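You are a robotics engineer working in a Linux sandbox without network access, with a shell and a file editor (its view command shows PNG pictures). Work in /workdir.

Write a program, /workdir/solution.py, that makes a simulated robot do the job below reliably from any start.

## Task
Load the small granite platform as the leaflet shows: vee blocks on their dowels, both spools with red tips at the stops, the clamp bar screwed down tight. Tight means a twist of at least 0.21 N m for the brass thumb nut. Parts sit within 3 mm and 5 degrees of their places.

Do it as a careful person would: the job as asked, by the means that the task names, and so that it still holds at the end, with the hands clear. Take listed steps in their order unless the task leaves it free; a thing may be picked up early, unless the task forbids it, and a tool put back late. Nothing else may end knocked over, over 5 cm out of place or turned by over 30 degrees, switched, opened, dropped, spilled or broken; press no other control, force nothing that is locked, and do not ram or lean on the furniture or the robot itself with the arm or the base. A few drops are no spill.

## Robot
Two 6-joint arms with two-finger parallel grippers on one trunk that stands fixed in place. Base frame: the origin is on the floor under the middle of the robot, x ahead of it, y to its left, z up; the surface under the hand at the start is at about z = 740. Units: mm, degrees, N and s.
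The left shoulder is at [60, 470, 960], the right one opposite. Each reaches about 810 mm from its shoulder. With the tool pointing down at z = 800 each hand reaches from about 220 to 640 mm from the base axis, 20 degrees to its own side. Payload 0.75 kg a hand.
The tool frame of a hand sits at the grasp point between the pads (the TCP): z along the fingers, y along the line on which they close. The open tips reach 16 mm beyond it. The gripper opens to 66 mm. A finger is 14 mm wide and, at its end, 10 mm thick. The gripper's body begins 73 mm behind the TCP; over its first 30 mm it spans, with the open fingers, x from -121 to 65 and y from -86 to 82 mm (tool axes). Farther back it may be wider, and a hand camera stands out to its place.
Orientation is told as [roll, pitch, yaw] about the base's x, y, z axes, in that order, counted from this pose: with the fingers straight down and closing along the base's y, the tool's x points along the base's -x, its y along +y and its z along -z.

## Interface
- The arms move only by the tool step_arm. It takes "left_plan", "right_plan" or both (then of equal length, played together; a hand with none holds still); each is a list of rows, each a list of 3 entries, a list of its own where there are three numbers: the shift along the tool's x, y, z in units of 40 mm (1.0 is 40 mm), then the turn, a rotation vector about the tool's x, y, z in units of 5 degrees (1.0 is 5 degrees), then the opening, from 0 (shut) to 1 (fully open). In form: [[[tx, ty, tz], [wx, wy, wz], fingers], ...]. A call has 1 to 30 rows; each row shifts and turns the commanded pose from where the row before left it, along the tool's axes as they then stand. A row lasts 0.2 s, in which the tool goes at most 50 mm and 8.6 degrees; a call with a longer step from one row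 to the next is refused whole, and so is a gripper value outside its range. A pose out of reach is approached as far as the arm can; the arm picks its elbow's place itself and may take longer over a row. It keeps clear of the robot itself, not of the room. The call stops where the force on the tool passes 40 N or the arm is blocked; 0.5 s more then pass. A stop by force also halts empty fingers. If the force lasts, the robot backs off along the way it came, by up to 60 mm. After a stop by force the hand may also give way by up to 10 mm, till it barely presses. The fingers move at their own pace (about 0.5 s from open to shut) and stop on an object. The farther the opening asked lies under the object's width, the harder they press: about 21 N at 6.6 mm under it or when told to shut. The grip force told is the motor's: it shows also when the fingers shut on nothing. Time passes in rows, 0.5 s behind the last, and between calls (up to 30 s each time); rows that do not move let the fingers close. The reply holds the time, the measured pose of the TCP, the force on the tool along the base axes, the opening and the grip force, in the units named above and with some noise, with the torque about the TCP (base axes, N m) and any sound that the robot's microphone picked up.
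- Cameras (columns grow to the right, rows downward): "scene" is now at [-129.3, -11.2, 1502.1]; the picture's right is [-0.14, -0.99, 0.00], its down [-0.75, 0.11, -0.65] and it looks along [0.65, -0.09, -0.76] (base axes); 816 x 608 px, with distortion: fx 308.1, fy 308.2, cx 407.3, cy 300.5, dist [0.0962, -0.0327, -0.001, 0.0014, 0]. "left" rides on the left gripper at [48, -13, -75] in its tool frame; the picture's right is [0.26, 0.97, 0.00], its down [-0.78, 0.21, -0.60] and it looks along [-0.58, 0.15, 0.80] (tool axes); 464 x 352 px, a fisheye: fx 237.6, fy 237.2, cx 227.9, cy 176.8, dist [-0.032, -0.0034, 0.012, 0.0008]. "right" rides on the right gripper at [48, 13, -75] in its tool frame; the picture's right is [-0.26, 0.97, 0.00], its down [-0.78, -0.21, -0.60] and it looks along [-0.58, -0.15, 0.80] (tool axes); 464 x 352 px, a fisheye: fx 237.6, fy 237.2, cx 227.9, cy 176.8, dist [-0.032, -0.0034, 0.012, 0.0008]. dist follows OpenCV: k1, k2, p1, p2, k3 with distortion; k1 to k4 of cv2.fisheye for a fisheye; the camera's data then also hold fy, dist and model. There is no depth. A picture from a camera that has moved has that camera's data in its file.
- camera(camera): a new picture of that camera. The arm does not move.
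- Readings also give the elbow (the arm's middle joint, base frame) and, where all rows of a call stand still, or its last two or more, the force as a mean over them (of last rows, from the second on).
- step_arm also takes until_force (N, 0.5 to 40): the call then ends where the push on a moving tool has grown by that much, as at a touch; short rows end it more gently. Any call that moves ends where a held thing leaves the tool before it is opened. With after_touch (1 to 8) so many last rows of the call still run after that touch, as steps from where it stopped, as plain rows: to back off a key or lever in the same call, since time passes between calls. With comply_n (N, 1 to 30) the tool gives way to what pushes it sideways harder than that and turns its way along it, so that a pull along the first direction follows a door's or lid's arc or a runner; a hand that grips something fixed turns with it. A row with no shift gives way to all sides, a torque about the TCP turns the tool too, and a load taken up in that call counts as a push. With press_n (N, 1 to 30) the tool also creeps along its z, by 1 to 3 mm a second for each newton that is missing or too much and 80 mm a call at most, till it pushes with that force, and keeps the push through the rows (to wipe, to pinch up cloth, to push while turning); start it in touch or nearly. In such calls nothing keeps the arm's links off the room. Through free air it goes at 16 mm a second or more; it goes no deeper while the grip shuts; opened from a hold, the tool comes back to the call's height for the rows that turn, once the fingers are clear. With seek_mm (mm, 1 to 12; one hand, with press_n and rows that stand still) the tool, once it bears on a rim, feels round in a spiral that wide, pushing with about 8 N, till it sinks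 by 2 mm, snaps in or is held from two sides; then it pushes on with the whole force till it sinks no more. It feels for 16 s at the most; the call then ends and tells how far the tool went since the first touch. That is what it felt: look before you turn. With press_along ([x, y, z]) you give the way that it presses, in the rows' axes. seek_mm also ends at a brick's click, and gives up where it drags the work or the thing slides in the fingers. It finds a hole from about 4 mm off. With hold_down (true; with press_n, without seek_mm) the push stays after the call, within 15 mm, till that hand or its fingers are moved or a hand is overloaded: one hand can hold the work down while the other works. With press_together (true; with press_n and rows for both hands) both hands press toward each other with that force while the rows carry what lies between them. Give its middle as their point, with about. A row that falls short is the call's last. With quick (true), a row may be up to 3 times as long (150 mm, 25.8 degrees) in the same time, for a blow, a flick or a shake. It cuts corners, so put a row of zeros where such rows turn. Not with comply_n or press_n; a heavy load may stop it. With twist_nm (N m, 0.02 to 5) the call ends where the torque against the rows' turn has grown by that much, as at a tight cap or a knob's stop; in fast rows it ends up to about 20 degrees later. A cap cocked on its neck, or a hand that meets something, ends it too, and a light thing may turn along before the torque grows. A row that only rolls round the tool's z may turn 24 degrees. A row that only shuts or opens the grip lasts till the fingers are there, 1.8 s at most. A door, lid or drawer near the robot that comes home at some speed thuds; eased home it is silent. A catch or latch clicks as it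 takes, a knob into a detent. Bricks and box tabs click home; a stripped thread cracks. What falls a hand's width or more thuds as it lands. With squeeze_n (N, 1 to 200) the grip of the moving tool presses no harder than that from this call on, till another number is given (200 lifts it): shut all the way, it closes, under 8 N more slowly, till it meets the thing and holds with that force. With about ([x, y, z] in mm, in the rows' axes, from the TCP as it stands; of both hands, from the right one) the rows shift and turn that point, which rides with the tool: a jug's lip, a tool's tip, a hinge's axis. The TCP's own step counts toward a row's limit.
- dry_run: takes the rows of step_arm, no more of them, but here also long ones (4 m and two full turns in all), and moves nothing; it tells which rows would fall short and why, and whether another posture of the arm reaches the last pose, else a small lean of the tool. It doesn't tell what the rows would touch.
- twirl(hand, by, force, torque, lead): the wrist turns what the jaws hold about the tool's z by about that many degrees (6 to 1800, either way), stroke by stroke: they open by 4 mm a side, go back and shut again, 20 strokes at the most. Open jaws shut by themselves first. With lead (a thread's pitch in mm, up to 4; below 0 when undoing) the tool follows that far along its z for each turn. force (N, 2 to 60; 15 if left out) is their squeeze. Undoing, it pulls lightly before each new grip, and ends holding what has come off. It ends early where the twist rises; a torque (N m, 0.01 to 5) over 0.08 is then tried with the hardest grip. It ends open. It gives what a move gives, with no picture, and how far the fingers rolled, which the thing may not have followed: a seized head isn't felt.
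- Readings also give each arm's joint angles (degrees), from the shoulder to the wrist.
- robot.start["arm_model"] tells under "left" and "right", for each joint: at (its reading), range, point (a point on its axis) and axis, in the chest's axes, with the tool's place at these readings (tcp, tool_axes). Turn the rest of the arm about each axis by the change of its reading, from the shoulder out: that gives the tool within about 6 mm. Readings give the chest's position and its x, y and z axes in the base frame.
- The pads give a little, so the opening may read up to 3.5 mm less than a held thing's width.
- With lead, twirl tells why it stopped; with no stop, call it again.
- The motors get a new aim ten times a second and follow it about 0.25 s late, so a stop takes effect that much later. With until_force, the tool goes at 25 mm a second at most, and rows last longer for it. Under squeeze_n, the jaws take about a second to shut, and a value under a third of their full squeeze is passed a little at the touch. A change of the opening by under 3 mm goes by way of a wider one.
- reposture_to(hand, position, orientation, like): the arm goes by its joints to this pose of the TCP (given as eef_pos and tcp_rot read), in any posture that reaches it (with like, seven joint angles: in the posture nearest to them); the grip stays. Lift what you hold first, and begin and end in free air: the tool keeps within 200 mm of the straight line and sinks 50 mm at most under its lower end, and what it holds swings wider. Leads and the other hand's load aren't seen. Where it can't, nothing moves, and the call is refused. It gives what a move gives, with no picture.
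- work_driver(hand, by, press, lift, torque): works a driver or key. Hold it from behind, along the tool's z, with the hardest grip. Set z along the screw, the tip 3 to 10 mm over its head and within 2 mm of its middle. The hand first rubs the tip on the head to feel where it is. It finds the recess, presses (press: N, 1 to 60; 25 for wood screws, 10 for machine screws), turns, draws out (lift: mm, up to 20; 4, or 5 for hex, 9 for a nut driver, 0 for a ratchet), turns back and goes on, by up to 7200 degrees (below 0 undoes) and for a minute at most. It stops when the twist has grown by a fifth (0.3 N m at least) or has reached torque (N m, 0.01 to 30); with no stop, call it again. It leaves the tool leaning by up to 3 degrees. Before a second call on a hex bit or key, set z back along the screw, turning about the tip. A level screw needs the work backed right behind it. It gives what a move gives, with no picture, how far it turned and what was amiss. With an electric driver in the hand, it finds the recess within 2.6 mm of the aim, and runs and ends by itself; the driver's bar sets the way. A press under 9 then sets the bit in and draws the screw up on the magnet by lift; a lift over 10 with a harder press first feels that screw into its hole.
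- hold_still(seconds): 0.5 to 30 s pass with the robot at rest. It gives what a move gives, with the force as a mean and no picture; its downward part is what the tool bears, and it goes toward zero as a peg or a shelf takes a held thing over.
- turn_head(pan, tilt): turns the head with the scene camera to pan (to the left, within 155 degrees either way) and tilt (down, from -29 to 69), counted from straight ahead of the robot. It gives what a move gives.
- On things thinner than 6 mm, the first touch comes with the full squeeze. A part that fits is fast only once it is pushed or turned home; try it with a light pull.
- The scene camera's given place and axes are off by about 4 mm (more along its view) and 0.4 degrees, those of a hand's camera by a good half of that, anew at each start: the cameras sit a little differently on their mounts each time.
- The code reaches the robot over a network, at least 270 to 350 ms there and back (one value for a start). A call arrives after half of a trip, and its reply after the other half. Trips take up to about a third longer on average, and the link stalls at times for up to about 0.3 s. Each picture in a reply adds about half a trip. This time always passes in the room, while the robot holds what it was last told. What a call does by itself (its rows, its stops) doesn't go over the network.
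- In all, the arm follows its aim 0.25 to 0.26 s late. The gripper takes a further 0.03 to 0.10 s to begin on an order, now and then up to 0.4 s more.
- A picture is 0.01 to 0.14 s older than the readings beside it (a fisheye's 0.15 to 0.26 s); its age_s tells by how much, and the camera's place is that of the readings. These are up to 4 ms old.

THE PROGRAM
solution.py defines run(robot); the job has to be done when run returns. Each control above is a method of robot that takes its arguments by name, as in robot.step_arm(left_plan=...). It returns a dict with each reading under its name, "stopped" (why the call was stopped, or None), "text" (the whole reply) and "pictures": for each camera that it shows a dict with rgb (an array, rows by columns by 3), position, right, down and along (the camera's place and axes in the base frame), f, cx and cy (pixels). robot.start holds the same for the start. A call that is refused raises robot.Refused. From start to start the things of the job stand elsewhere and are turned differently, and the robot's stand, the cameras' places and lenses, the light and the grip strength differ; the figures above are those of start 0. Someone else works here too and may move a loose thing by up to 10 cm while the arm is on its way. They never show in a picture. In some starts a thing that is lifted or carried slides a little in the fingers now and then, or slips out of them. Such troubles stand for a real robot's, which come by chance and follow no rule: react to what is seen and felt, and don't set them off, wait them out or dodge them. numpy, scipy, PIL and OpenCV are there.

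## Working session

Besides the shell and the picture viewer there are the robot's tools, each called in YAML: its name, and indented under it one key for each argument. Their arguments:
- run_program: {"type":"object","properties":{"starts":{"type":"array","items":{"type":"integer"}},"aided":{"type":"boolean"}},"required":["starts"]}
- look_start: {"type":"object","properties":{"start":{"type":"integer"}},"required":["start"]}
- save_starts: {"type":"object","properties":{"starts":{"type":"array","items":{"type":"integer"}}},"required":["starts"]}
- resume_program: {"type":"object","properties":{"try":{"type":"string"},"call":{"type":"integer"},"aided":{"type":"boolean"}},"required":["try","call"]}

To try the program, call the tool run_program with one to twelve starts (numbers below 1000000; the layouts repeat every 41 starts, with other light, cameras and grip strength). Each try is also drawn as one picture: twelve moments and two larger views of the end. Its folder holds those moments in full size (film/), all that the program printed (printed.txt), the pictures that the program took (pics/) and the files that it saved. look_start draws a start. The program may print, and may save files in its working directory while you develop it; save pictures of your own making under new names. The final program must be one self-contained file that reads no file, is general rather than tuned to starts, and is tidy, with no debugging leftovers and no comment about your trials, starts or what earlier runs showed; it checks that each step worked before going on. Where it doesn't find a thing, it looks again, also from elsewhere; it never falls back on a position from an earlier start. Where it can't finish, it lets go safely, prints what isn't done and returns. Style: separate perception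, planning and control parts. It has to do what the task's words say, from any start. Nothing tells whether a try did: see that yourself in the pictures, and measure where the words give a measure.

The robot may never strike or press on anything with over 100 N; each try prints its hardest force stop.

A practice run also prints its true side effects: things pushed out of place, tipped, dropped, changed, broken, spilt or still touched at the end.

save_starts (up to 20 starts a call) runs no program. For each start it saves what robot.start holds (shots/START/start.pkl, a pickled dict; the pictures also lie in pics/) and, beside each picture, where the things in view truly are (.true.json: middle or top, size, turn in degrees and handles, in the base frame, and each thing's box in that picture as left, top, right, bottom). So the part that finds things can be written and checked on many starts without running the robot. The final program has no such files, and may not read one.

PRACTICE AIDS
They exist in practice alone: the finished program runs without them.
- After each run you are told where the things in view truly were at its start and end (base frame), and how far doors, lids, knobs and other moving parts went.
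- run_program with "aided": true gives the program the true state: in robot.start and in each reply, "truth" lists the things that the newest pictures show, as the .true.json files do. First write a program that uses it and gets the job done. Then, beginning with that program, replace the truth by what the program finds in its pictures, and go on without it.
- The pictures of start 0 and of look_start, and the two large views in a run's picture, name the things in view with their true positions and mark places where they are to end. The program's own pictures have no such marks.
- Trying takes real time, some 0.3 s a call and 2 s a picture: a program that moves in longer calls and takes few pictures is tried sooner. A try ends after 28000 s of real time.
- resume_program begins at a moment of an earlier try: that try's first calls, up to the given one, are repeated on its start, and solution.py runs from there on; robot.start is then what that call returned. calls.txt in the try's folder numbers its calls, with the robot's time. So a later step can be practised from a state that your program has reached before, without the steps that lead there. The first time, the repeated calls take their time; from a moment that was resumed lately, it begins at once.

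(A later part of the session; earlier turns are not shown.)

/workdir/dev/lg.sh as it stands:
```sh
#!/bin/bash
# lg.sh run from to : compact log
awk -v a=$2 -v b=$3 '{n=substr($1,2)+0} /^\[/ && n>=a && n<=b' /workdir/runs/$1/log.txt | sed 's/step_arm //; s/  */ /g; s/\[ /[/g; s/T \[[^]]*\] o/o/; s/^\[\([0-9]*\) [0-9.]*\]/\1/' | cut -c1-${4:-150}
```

```bash
cd /workdir && cat dev/lib.py; cat dev/res.py; cat dev/audit.py; ls dev; nproc
```

```text
import glob,json,pickle,time,sys,os
from PIL import Image
exec(''.join(open(f).read() for f in sorted(glob.glob('/workdir/src/*.py'))))
np.set_printoptions(precision=2,suppress=True,linewidth=220)
def loadpic(f):
    d=json.load(open(f[:-4]+'.json'));d['rgb']=np.array(Image.open(f).convert('RGB'));return Picture(d)
def draw(pic,bodies,scale=2,rot=True,img=None):
    im=cv2.resize(np.ascontiguousarray(pic.rgb),None,fx=scale,fy=scale,interpolation=cv2.INTER_CUBIC)
    for i,(sh,pose) in enumerate(bodies):
        pts,px,nr,a,b=outline(pic,sh,pose,bodies[:i]+bodies[i+1:],2.5)
        for p in px: cv2.circle(im,tuple(np.round((p+.5)*scale-.5).astype(int).tolist()),0 if scale<3 else 1,[(255,0,255),(0,255,0),(255,255,0),(0,255,255)][i%4],-1)
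    return im[::-1,::-1].copy() if rot else im
def sheet(ims,cols,out='/workdir/pics/m.png'):
    h=max(i.shape[0] for i in ims);w=max(i.shape[1] for i in ims)
    W=np.zeros((h*((len(ims)+cols-1)//cols),w*cols,3),np.uint8)
    for k,i in enumerate(ims): W[(k//cols)*h:(k//cols)*h+i.shape[0],(k%cols)*w:(k%cols)*w+i.shape[1]]=i
    Image.fromarray(W).save(out)
def load_ck(run,call):
    sys.modules['<run_path>']=sys.modules['__main__'];sh=list(KINDS)+list(SEATS)+[k.shape for k in KINDS]
    class U(pickle.Unpickler):
        def persistent_load(s,i): return None if i=='robot' else sh[i]
    return U(open('/workdir/runs/%s/ck_%d.pkl'%(run,call),'rb')).load()[1]
def pic_of(run,call):
    """the picture of a camera call"""
    calls=[l.split() for l in open(f'/workdir/runs/{run}/calls.txt')];k=sum(c[-1]=='camera' for c in calls[:call])
    fs=[f for f in sorted(glob.glob(f'/workdir/runs/{run}/pics/*.png'),key=lambda f:int(os.path.basename(f).split('_')[0])) if not os.path.basename(f).startswith('000')]
    return loadpic(fs[k-1])

def go_on(robot,run,call):
    job=restore(robot,run,call)
    for k,v in dict(ready=True,upset=set(),setbacks=0,headway=0,snug=set(job.tight)).items():
        if not hasattr(job,k): setattr(job,k,v)
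    job.setbacks=0
    return job

LIMIT=3300
def _nut_truth(nut):
    t=[x for x in _T.get('last',[]) if 'nut' in x['name']]
    t=[x for x in t if norm(np.array(x['centre'][:2])-nut.pose[:2,3])<25]
    return t[0].get('yaw') if t else np.nan
def _head(hand):
    y=hand.tool[:3,1];return round(deg(np.arctan2(y[1],y[0])),1)
_orn=open_round_nut
_cur=[None,False]
_sd=screw_down
def screw_down(hand,nut,sweep,firmly):
    _cur[:]=nut,firmly
    note('SCREW',hand.side,firmly,'tilt',round(deg(np.arccos(-sweep[0][2,2]))),'steps',len(sweep)-1,'yaw',_nut_truth(nut))
    try: _sd(hand,nut,sweep,firmly)
    finally: _cur[0]=None
_stroke=stroke
def _wrap(a): return (a+180)%360-180
def stroke(hand,tools,skip,push):
    nut=_cur[0]
    if _cur[1] or nut.pose[2,3]-PLATE_Z-BAR_TOP>0.9 or not np.isfinite(_nut_truth(nut)):
        a=_nut_truth(nut);r=_stroke(hand,tools,skip,push)
        if skip==1: note('STROKE',r,a,_nut_truth(nut))
        return r
    hand.settle(tools[0],2.2);hand.take_stock();hand.set_fingers(0)
    y0,h0=_nut_truth(nut),_head(hand);out=[];slip=False;k=0;step=2
    while k<len(tools)-1:
        k=min(k+step,len(tools)-1)
        hand.send(hand.rows_to(hand.joints(tools[k])))
        dy,dh,tz=_wrap(_nut_truth(nut)-y0),_wrap(_head(hand)-h0),float(hand.reading('ft_torque')[2])
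        out.append('%.0f/%.0f/%.2f'%(dh,dy,tz))
        if abs(_wrap(dy-dh))>4: step=1
        if _wrap(dy-dh)>16 and dh<0: slip=True;break
    note('CURVE from',y0,' '.join(out),'grip',hand.reading('grasp_force'))
    _orn(hand);sweep_to(hand,tools,0)
    return slip
def wring(hand, nut, tools, pattern=None):
    span = min(6, len(tools) - 1)
    first = (len(tools) - 1 - span) // 2
    deep = plan_deep_grip(hand, nut, tools[first:first + span + 1])
    sweep_to(hand, tools, first)
    twists = [];out=[];shares=[0.5,1,0,0.75,0.25,0.5,1,0]
    pattern=pattern or ('WWWWSSSSW' if nut.pose[1,3]>hand.room.platform[1,3] else 'SSSSWWWWS')
    for how in pattern:
        steps=shares.pop(0) * (span - 4) + np.array([0, 2, 4]) if how=='W' else np.arange(0,span+0.1,0.5)
        start, *ends = [turned_about(deep, turn(2, -STROKE_STEP * k), nut.pose[:3, 3]) for k in steps]
        hand.follow(hand.joints(shift(0, 0, 2) @ start), 20)
        hand.settle(start, 2.0)
        hand.take_stock()
        a=_nut_truth(nut)
        rows = hand.finger_rows(0) + [row for end in ends for row in hand.rows_to(hand.joints(end), stride=3)]
        st=hand.send(rows, quick=True)
        twists.append(hand.reading('ft_torque')[2] * width_fits(hand, 30))
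        out.append('%s%+.0f(%.2f)'%(how,_wrap(_nut_truth(nut)-a),twists[-1])+'!'*bool(st))
        note('  wring', how, round(deep[2, 3] - tools[first][2, 3], 1), round(twists[-1], 2), hand.opening,hand.miss(ends[-1])[:3])
        g=hand.reading('grasp_force')
        open_round_nut(hand)
        hand.glide([shift(0, 0, 3) @ hand.tool])
    say('WRING',hand.side,'tilt',round(deg(np.arccos(-deep[2, 2]))),'span',span,'grip',g,' '.join(out),'yaw',_nut_truth(nut))
    sweep_to(hand, tools, 0)
    return sorted(twists, reverse=True)
def audit(job):
    seat=[s for s in job.room.seated if s.kind is NUT and s.pose[1,3]>0][0]
    nut=job.room.seated[seat]
    hand,sweep=plan_strokes(job.room,job.hands,nut);job.use(hand)
    tools=[nut.pose@g for g in sweep]
    hand.travel(hand.joints(backed_off(tools[0],45)));hand.set_fingers(NUT_OPENING)
    hand.look().locate_hand();hand.settle(backed_off(tools[0],18),2.5);hand.settle(tools[0],2.5)
    wring(hand,nut,tools,'WWSS')
    draw_back(hand)
_finish=Job.finish
def _fin(self):
    if len(self.tight)==2 and _T.get('last') is not None:
        try: audit(self)
        except Setback as e: say('audit setback',e)
    _finish(self)
Job.finish=_fin
audit.py
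ba.py
ba0.pkl
ba1.pkl
ba2.pkl
ba2.py
base.py
build.sh
camlib.py
drops.py
e1.py
e2.py
e3.py
e4.py
e5.py
e6.py
ed.py
eng.py
exp.py
exp2.py
exp3.py
fing.py
full.py
grip.py
guard.py
kin.py
lg.sh
lib.py
mod.py
mont.py
obs.pkl
p.py
platdist.py
res.py
t1.py
t10.py
t11.py
t12.py
t13.py
t14.py
t15.py
t16.py
t17.py
t18.py
t19.py
t2.py
t20.py
t21.py
t22.py
t23.py
t24.py
t25.py
t26.py
t27.py
t28.py
t29.py
t3.py
t30.py
t31.py
t32.py
t33.py
t34.py
t35.py
t36.py
t4.py
t5.py
t6.py
t7.py
t8.py
t9.py
trace.py
views.py
x1.py
x2.py
x3.py
x4.py
x5.py
x6.py
x7.py
x8.py
x9.py
zoom.py
2
```

```bash
cd /workdir && dev/lg.sh 029_start41 239 293 260 | grep -v stock | cut -c1-230
```

```text
239 found spool 0.71 72 [325.8 -80.7 803. ] [325. -80.9 802.7] [0. -0. 1. 802.8]
239 leg spool right 1 295 None 4.7
240 . right 2 [298.2 -78.1 940.4] F [0.5 0.1 -4.3] o 66.2 0.2 
241 . right 14 [330.7 -110.5 933.7] F [0.2 0.6 2.5] o 66.2 0.0 
242 . right 6 [331.7 -111. 838.9] F [1.9 0.7 2.8] o 66.2 0.0 
243 . right 1 [331.7 -111.3 837.8] F [1.3 0.5 1.6] o 35.0 0.1 
244 pick spool 20 share 0.62 153 [0.8 -2.3 -0.1] [0.3 -0.7 2.3] [0.2 0.3 0.1]
245 . right 3 [326.4 -100.2 819.8] F [-5.4 -4. 3.6] o 35.0 0.1 
246 . right 1 [323.8 -100.6 817.9] F [3.8 1.2 0.1] o 35.0 0.0 
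247 pick spool 0 share 0.53 145 [-1.1 1. 0.4] [-0.1 0.5 0.9] [0.1 0.3 0.1]
248 . right 3 [317.8 -88.1 804.4] F [-5.7 -3.6 3. ] o 35.0 0.1 
249 . right 1 [316.1 -87.6 803.7] F [1. 1.2 1.4] o 35.0 0.1 
250 . right 3 [315.1 -87.9 803.3] F [-0.1 0.2 3.5] o 20.9 32.5 
250 TRUE {name: red-tipped spool, centre: [317, -83, 803], yaw: -115, tilt: 0}
250 gripped 20.9 of 22 32.5
251 . right 6 [314.1 -89.1 830.9] F [6. 4.7 -9. ] o 21.7 33.2 
251 TRUE {name: red-tipped spool, centre: [316, -84, 813], yaw: -119, tilt: 0}
251 TRUE {name: twin spool pallet, centre: [332, -52, 757], yaw: -115, tilt: 0}
252 SETBACK the spool is not in the fingers
253 . right 1 [313.7 -89.3 831.6] F [-0.9 0.2 0.9] o 21.7 33.3 
253 TRUE {name: red-tipped spool, centre: [315, -84, 814], yaw: -119, tilt: 0}
254 . right 10 [313. -89.9 856.9] F [5.1 4.8 -8.3] o 21.1 33.0 
254 TRUE {name: red-tipped spool, centre: [315, -85, 813], yaw: -119, tilt: 0}
254 TRUE {name: twin spool pallet, centre: [331, -53, 757], yaw: -115, tilt: 0}
255 TRUE {name: red-tipped spool, centre: [315, -85, 814], yaw: -119, tilt: 0}
255 risen 25.841623789802725 None
256 . right 19 [336.9 -243.2 890.3] F [0.7 -0.5 -6.8] o 21.1 33.7 
256 TRUE {name: red-tipped spool, centre: [338, -255, 841], yaw: -159, tilt: 1}
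256 TRUE {name: twin spool pallet, centre: [304, -192, 757], yaw: -98, tilt: 0}
257 . right 7 [343.2 -235.5 853.3] F [-1.1 2.2 7.1] o 21.8 33.5 stopped in row 6 (right hand): the force on the tool passed its limit at 40 N (the readings are from after the stop); the commanded pose is now the measured one 
257 TRUE {name: red-tipped spool, centre: [344, -250, 824], yaw: -153, tilt: 3}
257 SETBACK the right hand stopped: stopped in row 6 (right hand): the force on the tool passed its limit at 40 N (the readings are from after the stop); the commanded pose is now the measured one
258 . right 1 [343.5 -235.6 853.6] F [-1.7 -2.3 -1.9] o 21.4 33.3 
258 TRUE {name: red-tipped spool, centre: [346, -250, 824], yaw: -154, tilt: 2}
259 . right 10 [344.6 -234.6 886. ] F [1.2 0.2 -8.1] o 21.3 33.2 
259 TRUE {name: red-tipped spool, centre: [347, -248, 856], yaw: -153, tilt: 1}
260 TRUE {name: red-tipped spool, centre: [348, -248, 858], yaw: -153, tilt: 1}
260 risen 31.88118516701695 None
261 . right 7 [342.8 -257.8 813.9] F [-1.1 -2.2 -2.3] o 21.5 32.9 stopped in row 7 (right hand): the force on the tool passed its limit at 46 N (the readings are from after the stop); the commanded pose is now the measured one 
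261 TRUE {name: red-tipped spool, centre: [346, -272, 791], yaw: -150, tilt: 1}
261 SETBACK the right hand stopped: stopped in row 7 (right hand): the force on the tool passed its limit at 46 N (the readings are from after the stop); the commanded pose is now the measured one
262 . right 1 [342.5 -257.4 814. ] F [-3. -3.5 -3.4] o 21.5 33.0 
262 TRUE {name: red-tipped spool, centre: [346, -271, 791], yaw: -150, tilt: 1}
263 . right 10 [344.9 -255. 850.4] F [-0.1 0.6 -7.4] o 21.5 33.3 
263 TRUE {name: red-tipped spool, centre: [348, -268, 827], yaw: -150, tilt: 2}
264 TRUE {name: red-tipped spool, centre: [349, -268, 827], yaw: -150, tilt: 2}
264 risen 35.49142655154549 None
265 . right 5 [343.2 -260. 800. ] F [-4.7 2.2 33.7] o 21.5 28.0 
265 TRUE {name: red-tipped spool, centre: [347, -274, 790], yaw: -151, tilt: 1}
266 . right 2 [342.9 -260.9 794.9] F [-0.5 1. 4.4] o 21.4 33.7 stopped in row 2 (right hand): the force on the tool passed its limit at 40 N (the readings are from after the stop); the commanded pose is now the measured one 
266 TRUE {name: red-tipped spool, centre: [346, -275, 790], yaw: -151, tilt: 2}
266 lower 17 38.4 [-0.5 1. 4.4]
267 . right 1 [342.9 -260.8 795. ] F [-1.8 -2.9 -1.8] o 21.4 33.0 
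268 . right 1 [343. -260.6 795.2] F [-0.9 -3.1 -0.4] o 35.1 0.1 
268 TRUE {name: red-tipped spool, centre: [347, -274, 790], yaw: -151, tilt: 0}
269 . right 6 [343.6 -247.4 845.8] F [0.9 0. -4.7] o 35.1 0.1 
269 TRUE {name: red-tipped spool, centre: [348, -274, 790], yaw: -151, tilt: 0}
270 . right 13 [289.8 -429.1 1009.6] F [6.5 0.8 0.6] o 35.1 0.0 
271 survey [('spool', [345.0, -270.0, 803.0], 1), ('clamp bar', [425.0, -341.0, 748.0], 1), ('thumb nut', [288.0, -446.0, 749.0], 1), ('thumb nut', [542.0, -241.0, 749.0], 1)] [309.9 -191.4]
271 CHECKPOINT step
272 . right 15 [455.2 -52. 933.1] F [-6.2 -7.4 -1. ] o 66.0 0.0 
273 seat far right vee block 1.0 102 102 [0.2 -0.2 0.3] [0.1 -0.4 0.3] [0.5 0.1 0.6] True
273 seat near right vee block 1.0 120 120 [0. 0. -0.1] [-0.3 -0.2 -0.3] [0.2 0.1 0.5] True
273 seat left spool 0.77 118 154 [-0.6 -0.5 0.8] [0.4 -0.1 0.1] [0.2 0.3 0.4] True
273 CHECKPOINT step
274 . right 10 [299.3 -275.1 905.4] F [4. 5.6 -1.3] o 66.0 0.0 
275 found spool 0.67 10 [395.1 -253.2 784. ] [394.9 -253.5 784.6] [-0. 0.7 0.7 784.6]
275 SETBACK the spool is not where it was
276 . right 6 [290.4 -428.1 1008.6] F [0.9 0.6 -3.5] o 66.0 0.0 
277 survey [('spool', [345.0, -270.0, 803.0], 1), ('clamp bar', [425.0, -341.0, 748.0], 1), ('thumb nut', [542.0, -241.0, 749.0], 1), ('thumb nut', [288.0, -446.0, 749.0], 1)] [310. -191.3]
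277 CHECKPOINT step
278 . right 15 [455.1 -52.6 932.4] F [-7.4 -6.1 -1.2] o 66.0 0.0 
279 seat far right vee block 1.0 102 102 [0.3 -0.3 0.1] [-0. -0.3 0.2] [0.5 0.1 0.5] True
279 seat near right vee block 0.99 120 121 [-0. 0. 0.1] [-0.1 -0.2 -0.2] [0.2 0.1 0.5] True
279 seat left spool 0.75 116 154 [-0.6 -0.5 0.7] [0.6 -0.3 -0. ] [0.2 0.3 0.4] True
279 CHECKPOINT step
280 . right 9 [322.3 -258.5 910. ] F [5. 5. -0.6] o 66.0 0.0 
281 found spool 0.59 32 [392.8 -276.1 784. ] [347.5 -272.8 802.4] [0. 0. 1. 802.5]
281 SETBACK the spool is not where it was
282 . right 7 [290.8 -429.8 1007.9] F [5.7 2.2 1.9] o 66.0 0.0 
283 survey [('spool', [342.0, -269.0, 803.0], 1), ('clamp bar', [425.0, -341.0, 748.0], 1), ('thumb nut', [542.0, -241.0, 749.0], 1), ('thumb nut', [288.0, -446.0, 749.0], 1)] [309.9 -191.4]
283 CHECKPOINT step
284 . right 15 [455.5 -51.6 932.5] F [-6.7 -7.5 -0.4] o 66.0 0.0 
285 seat far right vee block 1.0 102 102 [0.4 -0.3 -0. ] [-0.1 -0.1 0.2] [0.4 0.1 0.5] True
285 seat near right vee block 0.99 119 120 [0. 0. -0.1] [-0.3 -0. -0.3] [0.2 0.1 0.5] True
285 seat left spool 0.76 117 153 [-0.5 -0.4 0.6] [-0.5 -0.2 -0.1] [0.2 0.3 0.4] True
285 CHECKPOINT step
286 . right 10 [319.3 -287.2 906.5] F [5.2 5. -1. ] o 66.0 0.0 
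287 found spool 0.52 55 [384.7 -244. 784. ] [349.9 -277.5 802.3] [0. 0. 1. 802.4]
287 SETBACK the spool is not where it was
288 . right 11 [290.9 -428.9 1009.6] F [0.8 0.8 -4.1] o 66.0 0.2 
289 survey [('spool', [345.0, -270.0, 803.0], 1), ('clamp bar', [425.0, -341.0, 748.0], 1), ('thumb nut', [542.0, -241.0, 749.0], 1), ('thumb nut', [288.0, -446.0, 749.0], 1)] [310. -191.3]
289 CHECKPOINT step
290 . right 15 [455.7 -51.8 931.6] F [-7.8 -8.6 -0.2] o 66.0 0.0 
291 seat far right vee block 1.0 103 103 [0.1 -0.3 0.4] [0. -0.4 0.2] [0.5 0.1 0.5] True
291 seat near right vee block 0.99 119 120 [-0. 0. 0.1] [-0.3 -0.3 -0.3] [0.2 0.1 0.5] True
291 seat left spool 0.75 119 158 [-0.6 -0.5 0.7] [0.6 -0.2 -0. ] [0.2 0.3 0.4] True
291 CHECKPOINT step
292 . right 9 [315.9 -245.6 907.3] F [5.4 5.3 -0.7] o 66.0 0.0 
293 found spool 0.45 17 [393.9 -289. 784. ] [345.5 -269.2 802.4] [0. -0. 1. 802.5]
293 SETBACK the spool is not where it was
```

```bash
cd /workdir && for r in runs/029_*; do echo == $r; grep -h "WRING" $r/log.txt | cut -c1-250; done; dev/lg.sh 029_start51 0 2000 200 | grep -B22 "SETBACK" | grep -v stock | tail -30
```

```text
== runs/029_start22
[746 1587.3] WRING left tilt 40 span 6 grip 31.9 W+0(0.41) W+0(0.37) W+0(0.41) W+0(0.37) S+0(0.43) S-1(0.39) S+0(0.40) S+0(0.40) W+0(0.41) yaw 134.0
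[812 1707.2] WRING right tilt 45 span 5 grip 31.7 S-4(0.19)! S-14(0.30) S-3(0.51) S+0(0.21) W-1(0.13) W+0(0.10) W+0(0.18) W+0(0.12) S-13(0.39) yaw 150.0
[849 1779.2] WRING left tilt 40 span 6 grip 32.0 W+0(0.50) W+0(0.41) S-1(0.41) S+0(0.42) yaw 134.0
== runs/029_start24
[763 1823.4] WRING left tilt 45 span 6 grip 28.4 W-2(0.32) W+0(0.18) W-1(0.43) W+0(0.26) S+0(0.21) S-1(0.23) S-1(0.26) S+0(0.25) W-1(0.40) yaw -146.0
[829 1940.3] WRING right tilt 30 span 6 grip 27.8 S-10(0.23) S-21(0.34) S+0(0.55) S+0(0.49) W+0(0.12) W+0(0.44) W+0(0.27) W+0(0.21) S+0(0.44) yaw -115.0
== runs/029_start41
== runs/029_start42
[755 1716.4] WRING left tilt 45 span 6 grip 20.0 W-2(0.31) W+0(0.30) W+0(0.07) W+0(0.37) S+0(0.33) S+0(0.38) S-1(0.34) S+0(0.30) W+0(0.16) yaw -99.0
[821 1829.9] WRING right tilt 40 span 6 grip 20.1 S-17(0.42) S-1(0.43) S+0(0.44) S+0(0.38) W+0(0.26) W+0(0.39) W+0(0.09) W+0(0.38) S+0(0.41) yaw 94.0
[856 1900.3] WRING left tilt 45 span 6 grip 19.9 W+0(0.28) W-1(0.31) S+0(0.33) S+0(0.36) yaw -99.0
== runs/029_start50
[699 1570.4] WRING left tilt 30 span 6 grip 30.7 W-2(0.34) W-1(0.53) W+0(0.20) W+0(0.52) S+0(0.66) S+0(0.66) S-1(0.63) S+0(0.67) W+0(0.16) yaw 26.0
[761 1674.4] WRING right tilt 45 span 5 grip 32.0 S-9(0.34) S+0(0.35) S+0(0.36) S+0(0.34) W+0(0.39) W+0(0.30) W+0(0.34) W+0(0.26) S+0(0.35) yaw 81.0
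[797 1748.1] WRING left tilt 30 span 6 grip 31.3 W+0(0.32) W+0(0.65) S-1(0.58) S+0(0.55) yaw 25.0
== runs/029_start51
[606 1347.4] WRING left tilt 40 span 6 grip 32.9 S-22(0.41) S+0(0.39) S+0(0.39) S+0(0.36) W+0(0.42) W+0(0.36) W+0(0.45) W+0(0.39) S+0(0.35) yaw -62.0
[674 1465.5] WRING left tilt 0 span 6 grip 33.0 W+0(0.39) W-1(0.44) W+0(0.18) W+0(0.44) S+0(0.00)! S+0(-0.00)! S+0(0.05) S+0(-0.00)! W+0(0.26) yaw -72.0
[708 1541.4] WRING left tilt 0 span 6 grip 25.5 W+0(0.39) W+0(0.44) S+0(-0.00)! S+0(-0.00)! yaw -72.0
== runs/029_start54
[603 1426.1] WRING left tilt 30 span 6 grip 23.8 W+0(0.34) W-1(0.43) W+0(0.12) W+0(0.41) S-1(0.45) S+0(0.44) S-1(0.47) S+0(0.47) W+0(0.10) yaw -179.0
[667 1535.0] WRING right tilt 30 span 6 grip 23.7 S-5(0.38) S-1(0.40) S+0(0.49) S-1(0.44) W+0(0.06) W+0(0.39) W+0(0.12) W+0(0.30) S+0(0.46) yaw -23.0
[701 1604.7] WRING left tilt 30 span 6 grip 24.0 W+0(0.15) W+0(0.44) S-1(0.46) S+0(0.45) yaw 180.0
== runs/029_start62
== runs/029_start66
== runs/029_start69
[734 1830.7] WRING left tilt 45 span 6 grip 21.4 W+0(0.42) W+0(0.37) W+0(0.22) W+0(0.35) S-3(0.19) S+0(0.39) S+0(0.38) S+0(0.44) W+0(0.16) yaw 173.0
== runs/029_start70
[526 1290.7] WRING left tilt 30 span 6 grip 22.9 W+0(0.29) W+0(0.39) W+0(0.17) W+0(0.49) S+0(0.52) S+0(0.51) S+0(0.49) S+0(0.49) W-1(0.12) yaw -83.0
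[592 1407.1] WRING right tilt 0 span 6 grip 23.2 S-5(0.14) S+0(0.30) S-1(0.25) S+0(0.24) W+0(0.32) W+0(0.30) W+0(0.29) W+0(0.12) S+0(0.25) yaw 72.0
[632 1485.5] WRING left tilt 30 span 6 grip 22.8 W-1(0.12) W+0(0.39) S+0(0.52) S+0(0.47) yaw -85.0
== runs/029_start71
[541 1222.5] WRING left tilt 30 span 6 grip 33.0 W-9(0.49) W+0(0.40) W+0(0.45) W+0(0.49) S+0(0.48) S-1(0.50) S+0(0.52) S-1(0.49) W+0(0.49) yaw -106.0
[630 1385.6] WRING right tilt 0 span 6 grip 32.9 S-4(0.25) S+0(0.30) S-1(0.26) S+0(0.29) W+0(0.37) W+0(0.27) W+0(0.57) W+0(0.43) S+0(0.39) yaw 68.0
[663 1451.1] WRING left tilt 30 span 6 grip 32.8 W+0(0.60) W+0(0.46) S-1(0.51) S+0(0.52) yaw -107.0
525 . left 10 [542.5 197.2 937.6] F [5.8 -3.5 -1.3] o 39.9 0.0 
526 . left 1 [542.4 197.3 938. ] F [5.2 -2.5 -1.5] o 39.9 0.0 
528 . left 4 [543.3 198.9 909.1] F [14.6 -8. 0.4] o 39.9 0.2 
529 nut 0.77 101 [0. 0.5 0.4] expected 0.2
530 . left 3 [543.5 199.2 891.4] F [2.8 -2.3 3.4] o 39.9 0.1 
531 . left 30 [542.4 198.5 890. ] F [-1.8 1.2 -0.1] o 28.4 33.0 stopped in row 4 (left hand): the torque grew by the amount asked; the commanded pose is now the measured one 
531 TRUE {name: brass thumb nut, centre: [545, 198, 875], yaw: -70, tilt: 0}
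532 . left 1 [542.3 198.5 890.1] F [-10.4 5.3 -8.2] o 28.1 33.3 
533 . left 1 [543. 198.1 891.1] F [1.4 0.2 -0.1] o 40.2 0.0 
534 . left 2 [545.2 197.4 894.9] F [0.6 -0.6 0.5] o 40.2 0.0 
534 STROKE True -69.0 -70.0
534 stroke 0 stopped 0.4 1.25
535 nut 0.73 107 [-0.4 0.5 0. ] expected 0.4
536 . left 13 [550. 197.3 903.2] F [-4.5 2.4 0.3] o 40.2 0.1 
537 . left 2 [552.4 196.1 903.9] F [1.9 -2. 1.9] o 40.2 0.1 
538 . left 3 [551.5 196.3 901.2] F [4.6 -3.1 13. ] o 39.4 0.1 
539 . left 2 [550.6 196.7 901.2] F [7. -5.5 18.3] o 39.3 0.1 
539 SETBACK the left hand does not get to its place
```

```bash
cd /workdir && grep -n "SETBACK\|leg \|filled" runs/029_start62/log.txt | cut -c1-160 | head -30; for r in runs/029_* runs/027_*; do grep -h SETBACK $r/log.txt | cut -c1-100 | sed "s|^|$r |"; done
```

```text
33:[21 62.7] leg vee block left 0 0 None 4.0
82:[44 103.6] leg vee block right 6 330 far left vee block 2.5
139:[71 147.4] filled far left vee block
146:[74 161.9] leg vee block left 0 0 None 3.2
196:[97 203.5] leg vee block right 0 25 far right vee block 1.5
266:[130 265.4] filled far right vee block
273:[133 275.9] leg vee block left 3 20 near left vee block 1.5
332:[161 334.5] filled near left vee block
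337:[163 339.8] leg vee block left 2 320 near right vee block 2.0
572:[267 660.6] SETBACK the vee block does not go on
622:[288 712.9] leg vee block left 2 320 near right vee block 2.1
891:[403 1079.6] SETBACK the vee block does not go on
940:[424 1128.4] leg vee block left 4 35 near right vee block 2.4
962:[435 1147.6] SETBACK the left hand stopped: stopped in row 4 (left hand): the held thing left the tool; the commanded pose is now the measured one
978:[442 1166.5] leg vee block left 3 320 near right vee block 2.4
984:[445 1174.1] SETBACK the vee block is not where it was
1000:[452 1195.3] leg vee block left 0 0 None 1.9
1053:[477 1243.2] leg vee block right 0 345 near right vee block 0.3
1102:[502 1283.1] filled near right vee block
1110:[505 1297.8] leg spool left 1 45 None 4.2
1161:[529 1357.2] leg spool left 0 115 left spool 1.1
1217:[555 1426.2] filled left spool
1227:[559 1440.8] leg spool right 1 55 None 4.4
1280:[585 1504.8] leg spool right 1 100 right spool 0.1
1331:[610 1571.2] filled right spool
1342:[615 1584.8] leg clamp bar right 5 20 clamp bar 0.3
1389:[639 1629.1] filled clamp bar
1396:[642 1635.3] leg thumb nut right 0 35 left thumb nut 1.0
runs/029_start24 [98 277.9] SETBACK a pose is out of the right hand's reach
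runs/029_start41 [50 134.1] SETBACK the vee block is not where it was
runs/029_start41 [252 568.3] SETBACK the spool is not in the fingers
runs/029_start41 [257 589.5] SETBACK the right hand stopped: stopped in row 6 (right hand): the force on the tool pas
runs/029_start41 [261 601.1] SETBACK the right hand stopped: stopped in row 7 (right hand): the force on the tool pas
runs/029_start41 [275 632.9] SETBACK the spool is not where it was
runs/029_start41 [281 649.2] SETBACK the spool is not where it was
runs/029_start41 [287 665.7] SETBACK the spool is not where it was
runs/029_start41 [293 682.9] SETBACK the spool is not where it was
runs/029_start42 [161 363.2] SETBACK the vee block is not where it was
runs/029_start42 [389 945.4] SETBACK the nut has not caught on its stud
runs/029_start50 [205 483.1] SETBACK the left hand stopped: stopped in row 8 (left hand): the held thing left the too
runs/029_start51 [539 1229.3] SETBACK the left hand does not get to its place
runs/029_start54 [55 151.3] SETBACK the vee block is not where it was
runs/029_start62 [267 660.6] SETBACK the vee block does not go on
runs/029_start62 [403 1079.6] SETBACK the vee block does not go on
runs/029_start62 [435 1147.6] SETBACK the left hand stopped: stopped in row 4 (left hand): the held thing left the to
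runs/029_start62 [445 1174.1] SETBACK the vee block is not where it was
runs/029_start66 [115 251.1] SETBACK the vee block is not where it was
runs/029_start66 [174 360.5] SETBACK the vee block is not in the fingers
runs/029_start66 [185 407.7] SETBACK the vee block is not where it was
runs/029_start66 [194 458.0] SETBACK the vee block is not where it was
runs/029_start66 [269 685.0] SETBACK the left hand stopped: stopped in row 6 (left hand): the held thing left the too
runs/029_start66 [451 1117.3] SETBACK the right hand stopped: stopped in row 9 (right hand): the held thing left the 
runs/029_start69 [68 166.5] SETBACK the vee block is not in the fingers
runs/029_start69 [405 999.7] SETBACK the nut has not caught on its stud
runs/029_start71 [559 1258.9] SETBACK the right hand does not get to its place
runs/027_start21 [101 216.9] SETBACK the vee block is not where it was
runs/027_start22 [783 1733.6] SETBACK the nut does not get tight
runs/027_start24 [106 270.6] SETBACK the vee block is not where it was
runs/027_start24 [714 1729.3] SETBACK the left hand does not get to its place
runs/027_start24 [813 1908.8] SETBACK the left hand does not get to its place
runs/027_start24 [858 1995.7] SETBACK the left hand does not get to its place
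runs/027_start24 [911 2098.3] SETBACK the left hand met something: stopped in row 1 (left hand): the force on the too
runs/027_start24 [955 2187.3] SETBACK the left hand met something: stopped in row 2 (left hand): the force on the too
runs/027_start24 [999 2276.9] SETBACK the left hand does not get to its place
runs/027_start24 [1037 2356.0] SETBACK the left hand does not get to its place
runs/027_start24 [1076 2433.2] SETBACK the left hand does not get to its place
runs/027_start25 [391 913.5] SETBACK the left hand stopped: stopped in row 6 (left hand): the held thing left the too
runs/027_start25 [417 981.1] SETBACK the left hand stopped: stopped in row 7 (left hand): the held thing left the too
runs/027_start27 [384 964.4] SETBACK the right hand stopped: stopped in row 8 (right hand): the held thing left the t
runs/027_start28 [377 874.1] SETBACK the clamp bar does not go on
runs/027_start28 [380 884.0] SETBACK the right hand stopped: stopped in row 4 (right hand): the force on the tool pas
runs/027_start28 [383 891.7] SETBACK the right hand stopped: stopped in row 4 (right hand): the held thing left the t
runs/027_start28 [394 919.0] SETBACK a part has left its seat
runs/027_start28 [426 996.7] SETBACK a vee block is not to be found
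runs/027_start28 [458 1069.9] SETBACK a vee block is not to be found
runs/027_start28 [490 1144.2] SETBACK a vee block is not to be found
```

```bash
cd /workdir && dev/lg.sh 029_start62 163 235 200 | grep -v stock | cut -c1-170
```

```text
163 found vee block 0.83 97 [342.2 217.1 755. ] [343. 216.8 753.4] [0. -0. 1. 738.4]
163 leg vee block left 2 320 near right vee block 2.0
164 . left 30 [353.7 224.4 806.4] F [-7.7 2.5 1.9] o 65.6 0.1 
165 . left 1 [356.1 225.3 804.7] F [-5.8 2.4 2.2] o 65.6 0.1 
166 . left 1 [356.9 225. 804.7] F [-6.2 3.2 2.5] o 31.6 0.0 
167 pick vee block 20 share 0.87 132 [-0.3 -1.9 0. ] [-0.1 -0.2 0.5] [0.3 0.2 0.2]
168 . left 4 [346.2 218.6 782.8] F [2.6 0.4 2.1] o 31.6 0.1 
169 pick vee block 0 share 0.83 148 [-0.5 0. 0.1] [-0.2 1. -0.6] [0.2 0.1 0.1]
170 . left 3 [339.3 214.7 764.4] F [-4. 1.8 2.2] o 31.6 0.1 
171 . left 3 [339.4 214.6 763.5] F [-2.7 2.9 4.4] o 17.6 30.8 
171 TRUE {name: blue vee block, centre: [336, 213, 755], yaw: 27, tilt: 0}
171 gripped 17.6 of 18.0 30.8
172 . left 3 [339.1 214.7 777. ] F [7.1 -3.4 -6.2] o 17.6 31.2 
172 TRUE {name: blue vee block, centre: [336, 213, 769], yaw: 27, tilt: 0}
173 held 17.6 moved [-0.6 0.6 -0.6] [0.2 -0.9 0.6] F [7.1 -3.4 -6.2]
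174 . left 6 [339.5 214.7 916.8] F [-0.1 -1.2 -5.4] o 17.6 30.8 
174 TRUE {name: blue vee block, centre: [336, 213, 909], yaw: 27, tilt: 0}
175 . left 13 [457.1 -69.7 913.3] F [-11. 11.4 -2.3] o 17.6 30.8 
175 TRUE {name: blue vee block, centre: [455, -74, 909], yaw: 90, tilt: 2}
176 . left 4 [460.3 -73.2 859.9] F [2.4 -2. 1.8] o 17.6 30.6 
176 TRUE {name: blue vee block, centre: [458, -78, 855], yaw: 90, tilt: 2}
177 held 17.6 SLID moved [-0. -0.5 0.4] [2.1 -0.3 0.5] F [2.4 -2. 1.8]
178 . left 3 [460.6 -73.1 847.3] F [13. -13.2 -3.8] o 17.6 30.8 
178 TRUE {name: blue vee block, centre: [459, -77, 843], yaw: 92, tilt: 2}
179 held 17.6 moved [0.8 -0.3 -1.6] [-0.2 2. -0.5] F [13. -13.2 -3.8]
179 line up [1.6 0.2 0.1] [2.2 0.3 0.5]
180 . left 1 [460.5 -73.1 846.3] F [12.9 -12.6 -4.7] o 17.6 30.9 
180 TRUE {name: blue vee block, centre: [459, -78, 842], yaw: 92, tilt: 2}
181 TRUE {name: blue vee block, centre: [459, -78, 842], yaw: 92, tilt: 1}
181 held 17.6 moved [-0.3 0. 0.4] [0.1 -0.7 0.4] F [12.9 -12.6 -4.7]
181 line up [1.8 -0.8 -1.1] [0.2 0. -0. ]
182 . left 1 [460.7 -72.1 847.2] F [13. -12.3 -4.9] o 17.6 30.6 
182 TRUE {name: blue vee block, centre: [459, -77, 843], yaw: 92, tilt: 1}
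183 held 17.6 moved [0.1 -0.1 -0. ] [0.2 0.2 -0.1] F [13. -12.3 -4.9]
183 line up [1.8 -0. -0.1] [0.2 0.3 0.1]
184 . left 1 [459.8 -73.4 848.4] F [11.5 -12. -3.1] o 17.6 30.6 
184 TRUE {name: blue vee block, centre: [458, -78, 844], yaw: 92, tilt: 2}
185 held 17.6 moved [-0.2 0.1 0.2] [-0. -0.3 0.1] F [11.5 -12. -3.1]
185 line up [1. -1.5 1.2] [-0. -0.3 -0.1]
186 . left 1 [458.8 -72.7 848. ] F [11. -12.6 -3.4] o 17.6 30.8 
186 TRUE {name: blue vee block, centre: [457, -77, 844], yaw: 92, tilt: 1}
187 held 17.6 moved [0. -0. 0.] [0. 0.1 0. ] F [11. -12.6 -3.4]
187 line up [0. -0.8 0.4] [-0.1 0.1 0. ]
188 . left 4 [460.2 -72.6 841.6] F [4.3 -3.1 3.9] o 17.6 30.9 
188 TRUE {name: blue vee block, centre: [458, -77, 837], yaw: 92, tilt: 1}
189 . left 17 [458.3 -73.4 840.2] F [11. -13.2 -3.1] o 17.6 30.8 
189 TRUE {name: blue vee block, centre: [456, -78, 836], yaw: 92, tilt: 1}
190 held 17.6 moved [0.1 -0. -0.2] [-0.1 0.2 -0.2] F [11. -13.2 -3.1]
190 seen [-0.7 -1. 12.7] [0.4 0.1 0.1] [11. -13.2 -3.1]
191 . left 17 [458.3 -73.6 839.8] F [7.1 -10.4 -3. ] o 17.6 31.0 
191 TRUE {name: blue vee block, centre: [456, -78, 836], yaw: 91, tilt: 2}
192 held 17.6 moved [0.2 -0.1 -0.4] [0.1 0.5 -0.2] F [7.1 -10.4 -3. ]
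192 seen [-0.9 -0.6 12.5] [1.2 -0.1 -0.3] [7.1 -10.4 -3. ]
193 . left 17 [458.3 -73.8 839.7] F [12.1 -13.2 -0.9] o 17.6 31.1 
193 TRUE {name: blue vee block, centre: [456, -79, 836], yaw: 91, tilt: 2}
194 held 17.6 moved [-0. -0. 0.1] [-0. -0.2 0.1] F [12.1 -13.2 -0.9]
194 seen [-0.9 -1.1 12.4] [1.1 0. -0.3] [12.1 -13.2 -0.9]
195 . left 4 [460.3 -72.9 848. ] F [-1.2 -0.4 -6.5] o 17.6 31.1 
195 TRUE {name: blue vee block, centre: [458, -77, 844], yaw: 92, tilt: 1}
196 . left 1 [460.7 -72.9 848.8] F [12.1 -14.5 -5. ] o 17.6 30.5 
196 TRUE {name: blue vee block, centre: [459, -77, 845], yaw: 92, tilt: 2}
197 held 17.6 moved [0.1 -0.1 -0.2] [0.1 0.4 -0.3] F [12.1 -14.5 -5. ]
197 line up [1.7 0.1 1.6] [0.8 0.2 0.6]
198 . left 1 [460.2 -73.4 850.3] F [5.6 -6.1 -2.3] o 17.6 30.7 
198 TRUE {name: blue vee block, centre: [458, -78, 846], yaw: 92, tilt: 2}
199 held 17.6 moved [-0.4 0.3 0.6] [-0.2 -0.8 0.3] F [5.6 -6.1 -2.3]
199 line up [1.5 -1.5 2.9] [-0.5 -0.4 0.2]
200 . left 1 [460. -72.7 847.5] F [-6.5 5. 0.6] o 17.6 31.0 
200 TRUE {name: blue vee block, centre: [458, -78, 843], yaw: 92, tilt: 1}
201 held 17.6 moved [0.2 -0.2 -0.4] [0.1 0.5 -0.1] F [-6.5 5. 0.6]
201 line up [1. -0.4 0.2] [0.2 -0. 0.1]
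202 . left 4 [460.5 -73. 841.5] F [-0.4 0.7 2.9] o 17.6 30.8 
202 TRUE {name: blue vee block, centre: [458, -78, 837], yaw: 92, tilt: 1}
203 . left 17 [458.4 -73.7 839.8] F [11.2 -11.6 0.7] o 17.6 31.2 
203 TRUE {name: blue vee block, centre: [457, -78, 835], yaw: 91, tilt: 1}
204 TRUE {name: blue vee block, centre: [457, -78, 835], yaw: 91, tilt: 2}
204 held 17.6 moved [-0.2 0.1 0.3] [0.1 -0.5 0.1] F [11.2 -11.6 0.7]
204 seen [-0.6 -1.5 12.2] [-0.1 -0.1 -0.9] [11.2 -11.6 0.7]
205 . left 17 [458.2 -73.2 839.9] F [13. -15.9 -0.9] o 17.6 31.0 
206 held 17.6 moved [0.1 0. -0.1] [-0.2 0.1 0.2] F [13. -15.9 -0.9]
206 seen [-0.6 -1. 12.4] [-0.1 -0.8 -0.6] [13. -15.9 -0.9]
207 . left 17 [458.2 -72.6 840.7] F [9.8 -10.8 -1.1] o 17.6 31.1 
207 TRUE {name: blue vee block, centre: [456, -77, 836], yaw: 92, tilt: 1}
208 held 17.6 moved [0.2 -0. -0.3] [-0.2 0.4 -0.3] F [9.8 -10.8 -1.1]
208 seen [-0.7 -0.1 13.2] [0.2 -0.2 0.6] [9.8 -10.8 -1.1]
209 . left 4 [459.3 -72.9 849.9] F [4.3 -5.6 -6.3] o 17.6 31.3 
210 . left 1 [460.8 -71.6 848. ] F [-10.9 10.6 -1.2] o 17.6 30.6 
210 TRUE {name: blue vee block, centre: [459, -76, 844], yaw: 92, tilt: 1}
211 TRUE {name: blue vee block, centre: [459, -76, 843], yaw: 92, tilt: 1}
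211 held 17.6 moved [0. -0.1 -0.1] [0.3 0.1 -0.1] F [-10.9 10.6 -1.2]
211 line up [0.2 1. 0.1] [0.1 0.1 0.4]
212 . left 4 [461.7 -72.7 841.6] F [-3.3 4. 3.2] o 17.6 30.8 
212 TRUE {name: blue vee block, centre: [460, -77, 837], yaw: 92, tilt: 1}
213 . left 17 [461.5 -72.9 841.5] F [8.7 -10.2 -0.2] o 17.6 31.1 
213 TRUE {name: blue vee block, centre: [459, -78, 837], yaw: 91, tilt: 1}
214 held 17.6 moved [-0.2 0.1 0.4] [0. -0.6 0.1] F [8.7 -10.2 -0.2]
214 seen [0.7 -0.8 13.9] [-0.4 0.1 -0.3] [8.7 -10.2 -0.2]
215 . left 17 [461.7 -73.4 841.6] F [11.7 -11.5 -1.4] o 17.6 31.1 
215 TRUE {name: blue vee block, centre: [460, -78, 837], yaw: 92, tilt: 1}
216 held 17.6 moved [0.2 -0.1 -0.3] [0.1 0.6 -0.4] F [11.7 -11.5 -1.4]
216 seen [1.1 -0.9 14. ] [0.1 0.4 0.2] [11.7 -11.5 -1.4]
217 . left 17 [461.6 -72.9 841.6] F [8.6 -8.7 0. ] o 17.6 31.0 
217 TRUE {name: blue vee block, centre: [460, -78, 837], yaw: 92, tilt: 2}
218 held 17.6 moved [-0.1 -0. 0. ] [-0.1 -0.2 0.2] F [8.6 -8.7 0. ]
218 seen [1. -0.5 14.1] [0. -0.2 0.1] [8.6 -8.7 0. ]
219 . left 4 [460.7 -72.6 845.4] F [-0.7 1.5 -5.7] o 17.6 30.7 
219 TRUE {name: blue vee block, centre: [459, -77, 841], yaw: 91, tilt: 1}
220 . left 1 [459.9 -73.2 847.5] F [10.5 -9.5 -5.1] o 17.6 30.8 
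220 TRUE {name: blue vee block, centre: [458, -78, 843], yaw: 91, tilt: 1}
221 held 17.6 moved [-0.1 0. 0.1] [0.1 -0.2 0.1] F [10.5 -9.5 -5.1]
221 line up [2.4 -0.9 0.2] [0. 0. -0.2]
222 . left 1 [458.2 -73.7 846.2] F [13.1 -12.9 -5.7] o 17.6 30.8 
222 TRUE {name: blue vee block, centre: [456, -78, 842], yaw: 92, tilt: 1}
223 held 17.6 moved [0.1 0. -0. ] [-0.1 0.1 0. ] F [13.1 -12.9 -5.7]
223 line up [0.7 -1.3 -1. ] [0.1 -0.1 0.1]
224 . left 1 [457.3 -72.2 846.4] F [9.3 -11.5 -4.8] o 17.6 31.2 
224 TRUE {name: blue vee block, centre: [456, -77, 842], yaw: 92, tilt: 1}
225 TRUE {name: blue vee block, centre: [456, -76, 842], yaw: 92, tilt: 1}
225 held 17.6 moved [-0.1 0. 0.1] [0.1 -0.2 -0. ] F [9.3 -11.5 -4.8]
225 line up [0.2 0.3 -0.9] [0. 0.1 -0. ]
226 . left 4 [459.1 -71.2 841.7] F [-0.1 1.1 2.2] o 17.6 30.8 
226 TRUE {name: blue vee block, centre: [457, -76, 837], yaw: 92, tilt: 1}
227 . left 17 [457.3 -72.4 841.3] F [9.8 -14.6 -2.7] o 17.6 30.9 
227 TRUE {name: blue vee block, centre: [456, -77, 837], yaw: 92, tilt: 1}
228 held 17.6 moved [0. 0. -0.] [-0.1 0. -0.1] F [9.8 -14.6 -2.7]
228 seen [0.1 -0.2 13.7] [0.2 0.1 0.2] [9.8 -14.6 -2.7]
229 . left 17 [457.1 -72.9 841.1] F [10. -11. -1.6] o 17.6 30.5 
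229 TRUE {name: blue vee block, centre: [455, -78, 837], yaw: 92, tilt: 1}
230 held 17.6 moved [-0.1 0. 0.2] [-0. -0.3 0.2] F [10. -11. -1.6]
230 seen [-0.2 -0.8 13.3] [0.2 0.2 -0.1] [10. -11. -1.6]
231 . left 17 [457.1 -73.3 841.2] F [7.4 -9.3 -2.1] o 17.6 31.1 
232 TRUE {name: blue vee block, centre: [455, -78, 837], yaw: 91, tilt: 1}
232 held 17.6 moved [0.2 -0.1 -0.4] [-0. 0.7 -0.2] F [7.4 -9.3 -2.1]
232 seen [-0.3 -0.5 13.7] [0.4 -0. 0.1] [7.4 -9.3 -2.1]
233 . left 4 [457.1 -72.5 849.1] F [-0.2 -0.4 -5.7] o 17.6 31.0 
233 TRUE {name: blue vee block, centre: [455, -77, 845], yaw: 91, tilt: 1}
234 . left 1 [460.1 -70.1 847.9] F [2.9 -2.5 0.1] o 17.6 31.7 
234 TRUE {name: blue vee block, centre: [458, -75, 843], yaw: 92, tilt: 1}
235 held 17.6 moved [-0.3 0.1 0.5] [0.2 -0.6 0.1] F [2.9 -2.5 0.1]
235 line up [1.2 0.4 0.2] [-0.3 0.2 -0. ]
```

```bash
cd /workdir && dev/lg.sh 029_start51 529 539 330 | cut -c1-330; dev/lg.sh 029_start71 548 559 200 | grep -v stock
```

```text
529 nut 0.77 101 [0. 0.5 0.4] expected 0.2
529 stock [0.1 -0.8 -0.4] [0.3 0.2 -0.1] [-0. -0.1 0.2 0.2 -0.3 -0.1] left J [[-29.45, 43.44, 51.89, 0.45, 83.07, -162.81], [-29.45, 43.58, 51.7, 0.25, 83.34, -162.72], [0.15, -1.25, 0.4, 0.1, -0.21, 0.12], [0.15, 1.25, 0.4, 0.1, 0.21, 0.12]]
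530 . left 3 [543.5 199.2 891.4] F [2.8 -2.3 3.4] o 39.9 0.1 
530 stock [-0.1 -0.6 -0.4] [0.2 -0.1 -0. ] [-0. 0. -0.1 0.2 0.1 -0.1] left J [[-29.38, 44.37, 53.58, 0.35, 80.8, -162.73], [-29.35, 44.33, 53.73, 0.12, 80.66, -162.63], [0.15, 1.25, 0.4, -0.1, -0.21, 0.12], [0.15, 1.25, 0.4, 0.1, 0.21, 0.12]]
531 . left 30 [542.4 198.5 890. ] F [-1.8 1.2 -0.1] o 28.4 33.0 stopped in row 4 (left hand): the torque grew by the amount asked; the commanded pose is now the measured one 
531 TRUE {name: brass thumb nut, centre: [545, 198, 875], yaw: -70, tilt: 0}
532 . left 1 [542.3 198.5 890.1] F [-10.4 5.3 -8.2] o 28.1 33.3 
533 . left 1 [543. 198.1 891.1] F [1.4 0.2 -0.1] o 40.2 0.0 
534 . left 2 [545.2 197.4 894.9] F [0.6 -0.6 0.5] o 40.2 0.0 
534 STROKE True -69.0 -70.0
534 stroke 0 stopped 0.4 1.25
535 nut 0.73 107 [-0.4 0.5 0. ] expected 0.4
536 . left 13 [550. 197.3 903.2] F [-4.5 2.4 0.3] o 40.2 0.1 
537 . left 2 [552.4 196.1 903.9] F [1.9 -2. 1.9] o 40.2 0.1 
537 stock [-0.3 -5.6 -14.9] [2.1 -0. -1.3] [0. -1.1 -0.8 -0.2 -0.2 -1.2] left J [[-28.88, 44.31, 51.35, -0.59, 80.78, -85.41], [-28.92, 45.41, 52.12, -0.42, 81.01, -84.18], [0.15, 1.27, -0.25, -0.1, -0.21, 0.12], [0.15, 1.27, 0.4, 0.1, 0.21, 0.12]]
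538 . left 3 [551.5 196.3 901.2] F [4.6 -3.1 13. ] o 39.4 0.1 
538 stock [0. -4.7 -14.2] [1.9 -0.3 -0.5] [-0.1 -1.2 -0.5 0.1 -0.2 -0.6] left J [[-29.0, 44.31, 51.85, -0.31, 80.45, -84.76], [-28.92, 45.49, 52.36, -0.42, 80.69, -84.18], [-0.15, 1.27, 0.4, 0.1, -0.21, 0.12], [0.15, 1.27, 0.4, 0.1, 0.21, 0.12]]
539 . left 2 [550.6 196.7 901.2] F [7. -5.5 18.3] o 39.3 0.1 
539 SETBACK the left hand does not get to its place
548 . right 3 [493.1 -130.1 908.1] F [11.9 9.8 0.3] o 40.2 0.1 
549 nut 0.73 90 [-0.7 -0.1 -0.8] expected -0.1
550 . right 3 [492.2 -129.9 889.1] F [-3.4 -3. 1.1] o 40.2 0.0 
551 . right 30 [489.6 -131.3 885.9] F [-3.4 -1.5 1.1] o 28.6 33.1 stopped in row 3 (right hand): the torque grew by the amount asked; the commanded pose is now the measured one 
551 TRUE {name: brass thumb nut, centre: [495, -128, 875], yaw: 74, tilt: 0}
552 . right 1 [489.7 -131.4 885.8] F [5.7 5.4 5.6] o 28.5 33.1 
553 . right 1 [491.4 -129.9 885.5] F [3.8 4.6 -0.7] o 40.3 0.1 
554 . right 1 [495.8 -128.7 894.9] F [0.4 1.2 -3.2] o 40.3 0.1 
554 STROKE True 78.0 74.0
554 stroke 0 stopped 0 1.25
555 nut 0.77 108 [-0.7 -0.2 -0.5] expected -0.8
556 . right 13 [497.5 -123.2 904.7] F [-7.3 -6.6 -0.7] o 40.3 0.0 
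557 . right 1 [497.7 -123. 902.6] F [2.5 1.2 3.1] o 40.3 0.0 
558 . right 3 [497.6 -123.4 900.2] F [6.8 4.3 15.8] o 40.2 0.1 
559 . right 2 [497. -123.9 900.3] F [3.9 2.2 14.7] o 38.8 0.1 
559 SETBACK the right hand does not get to its place
```

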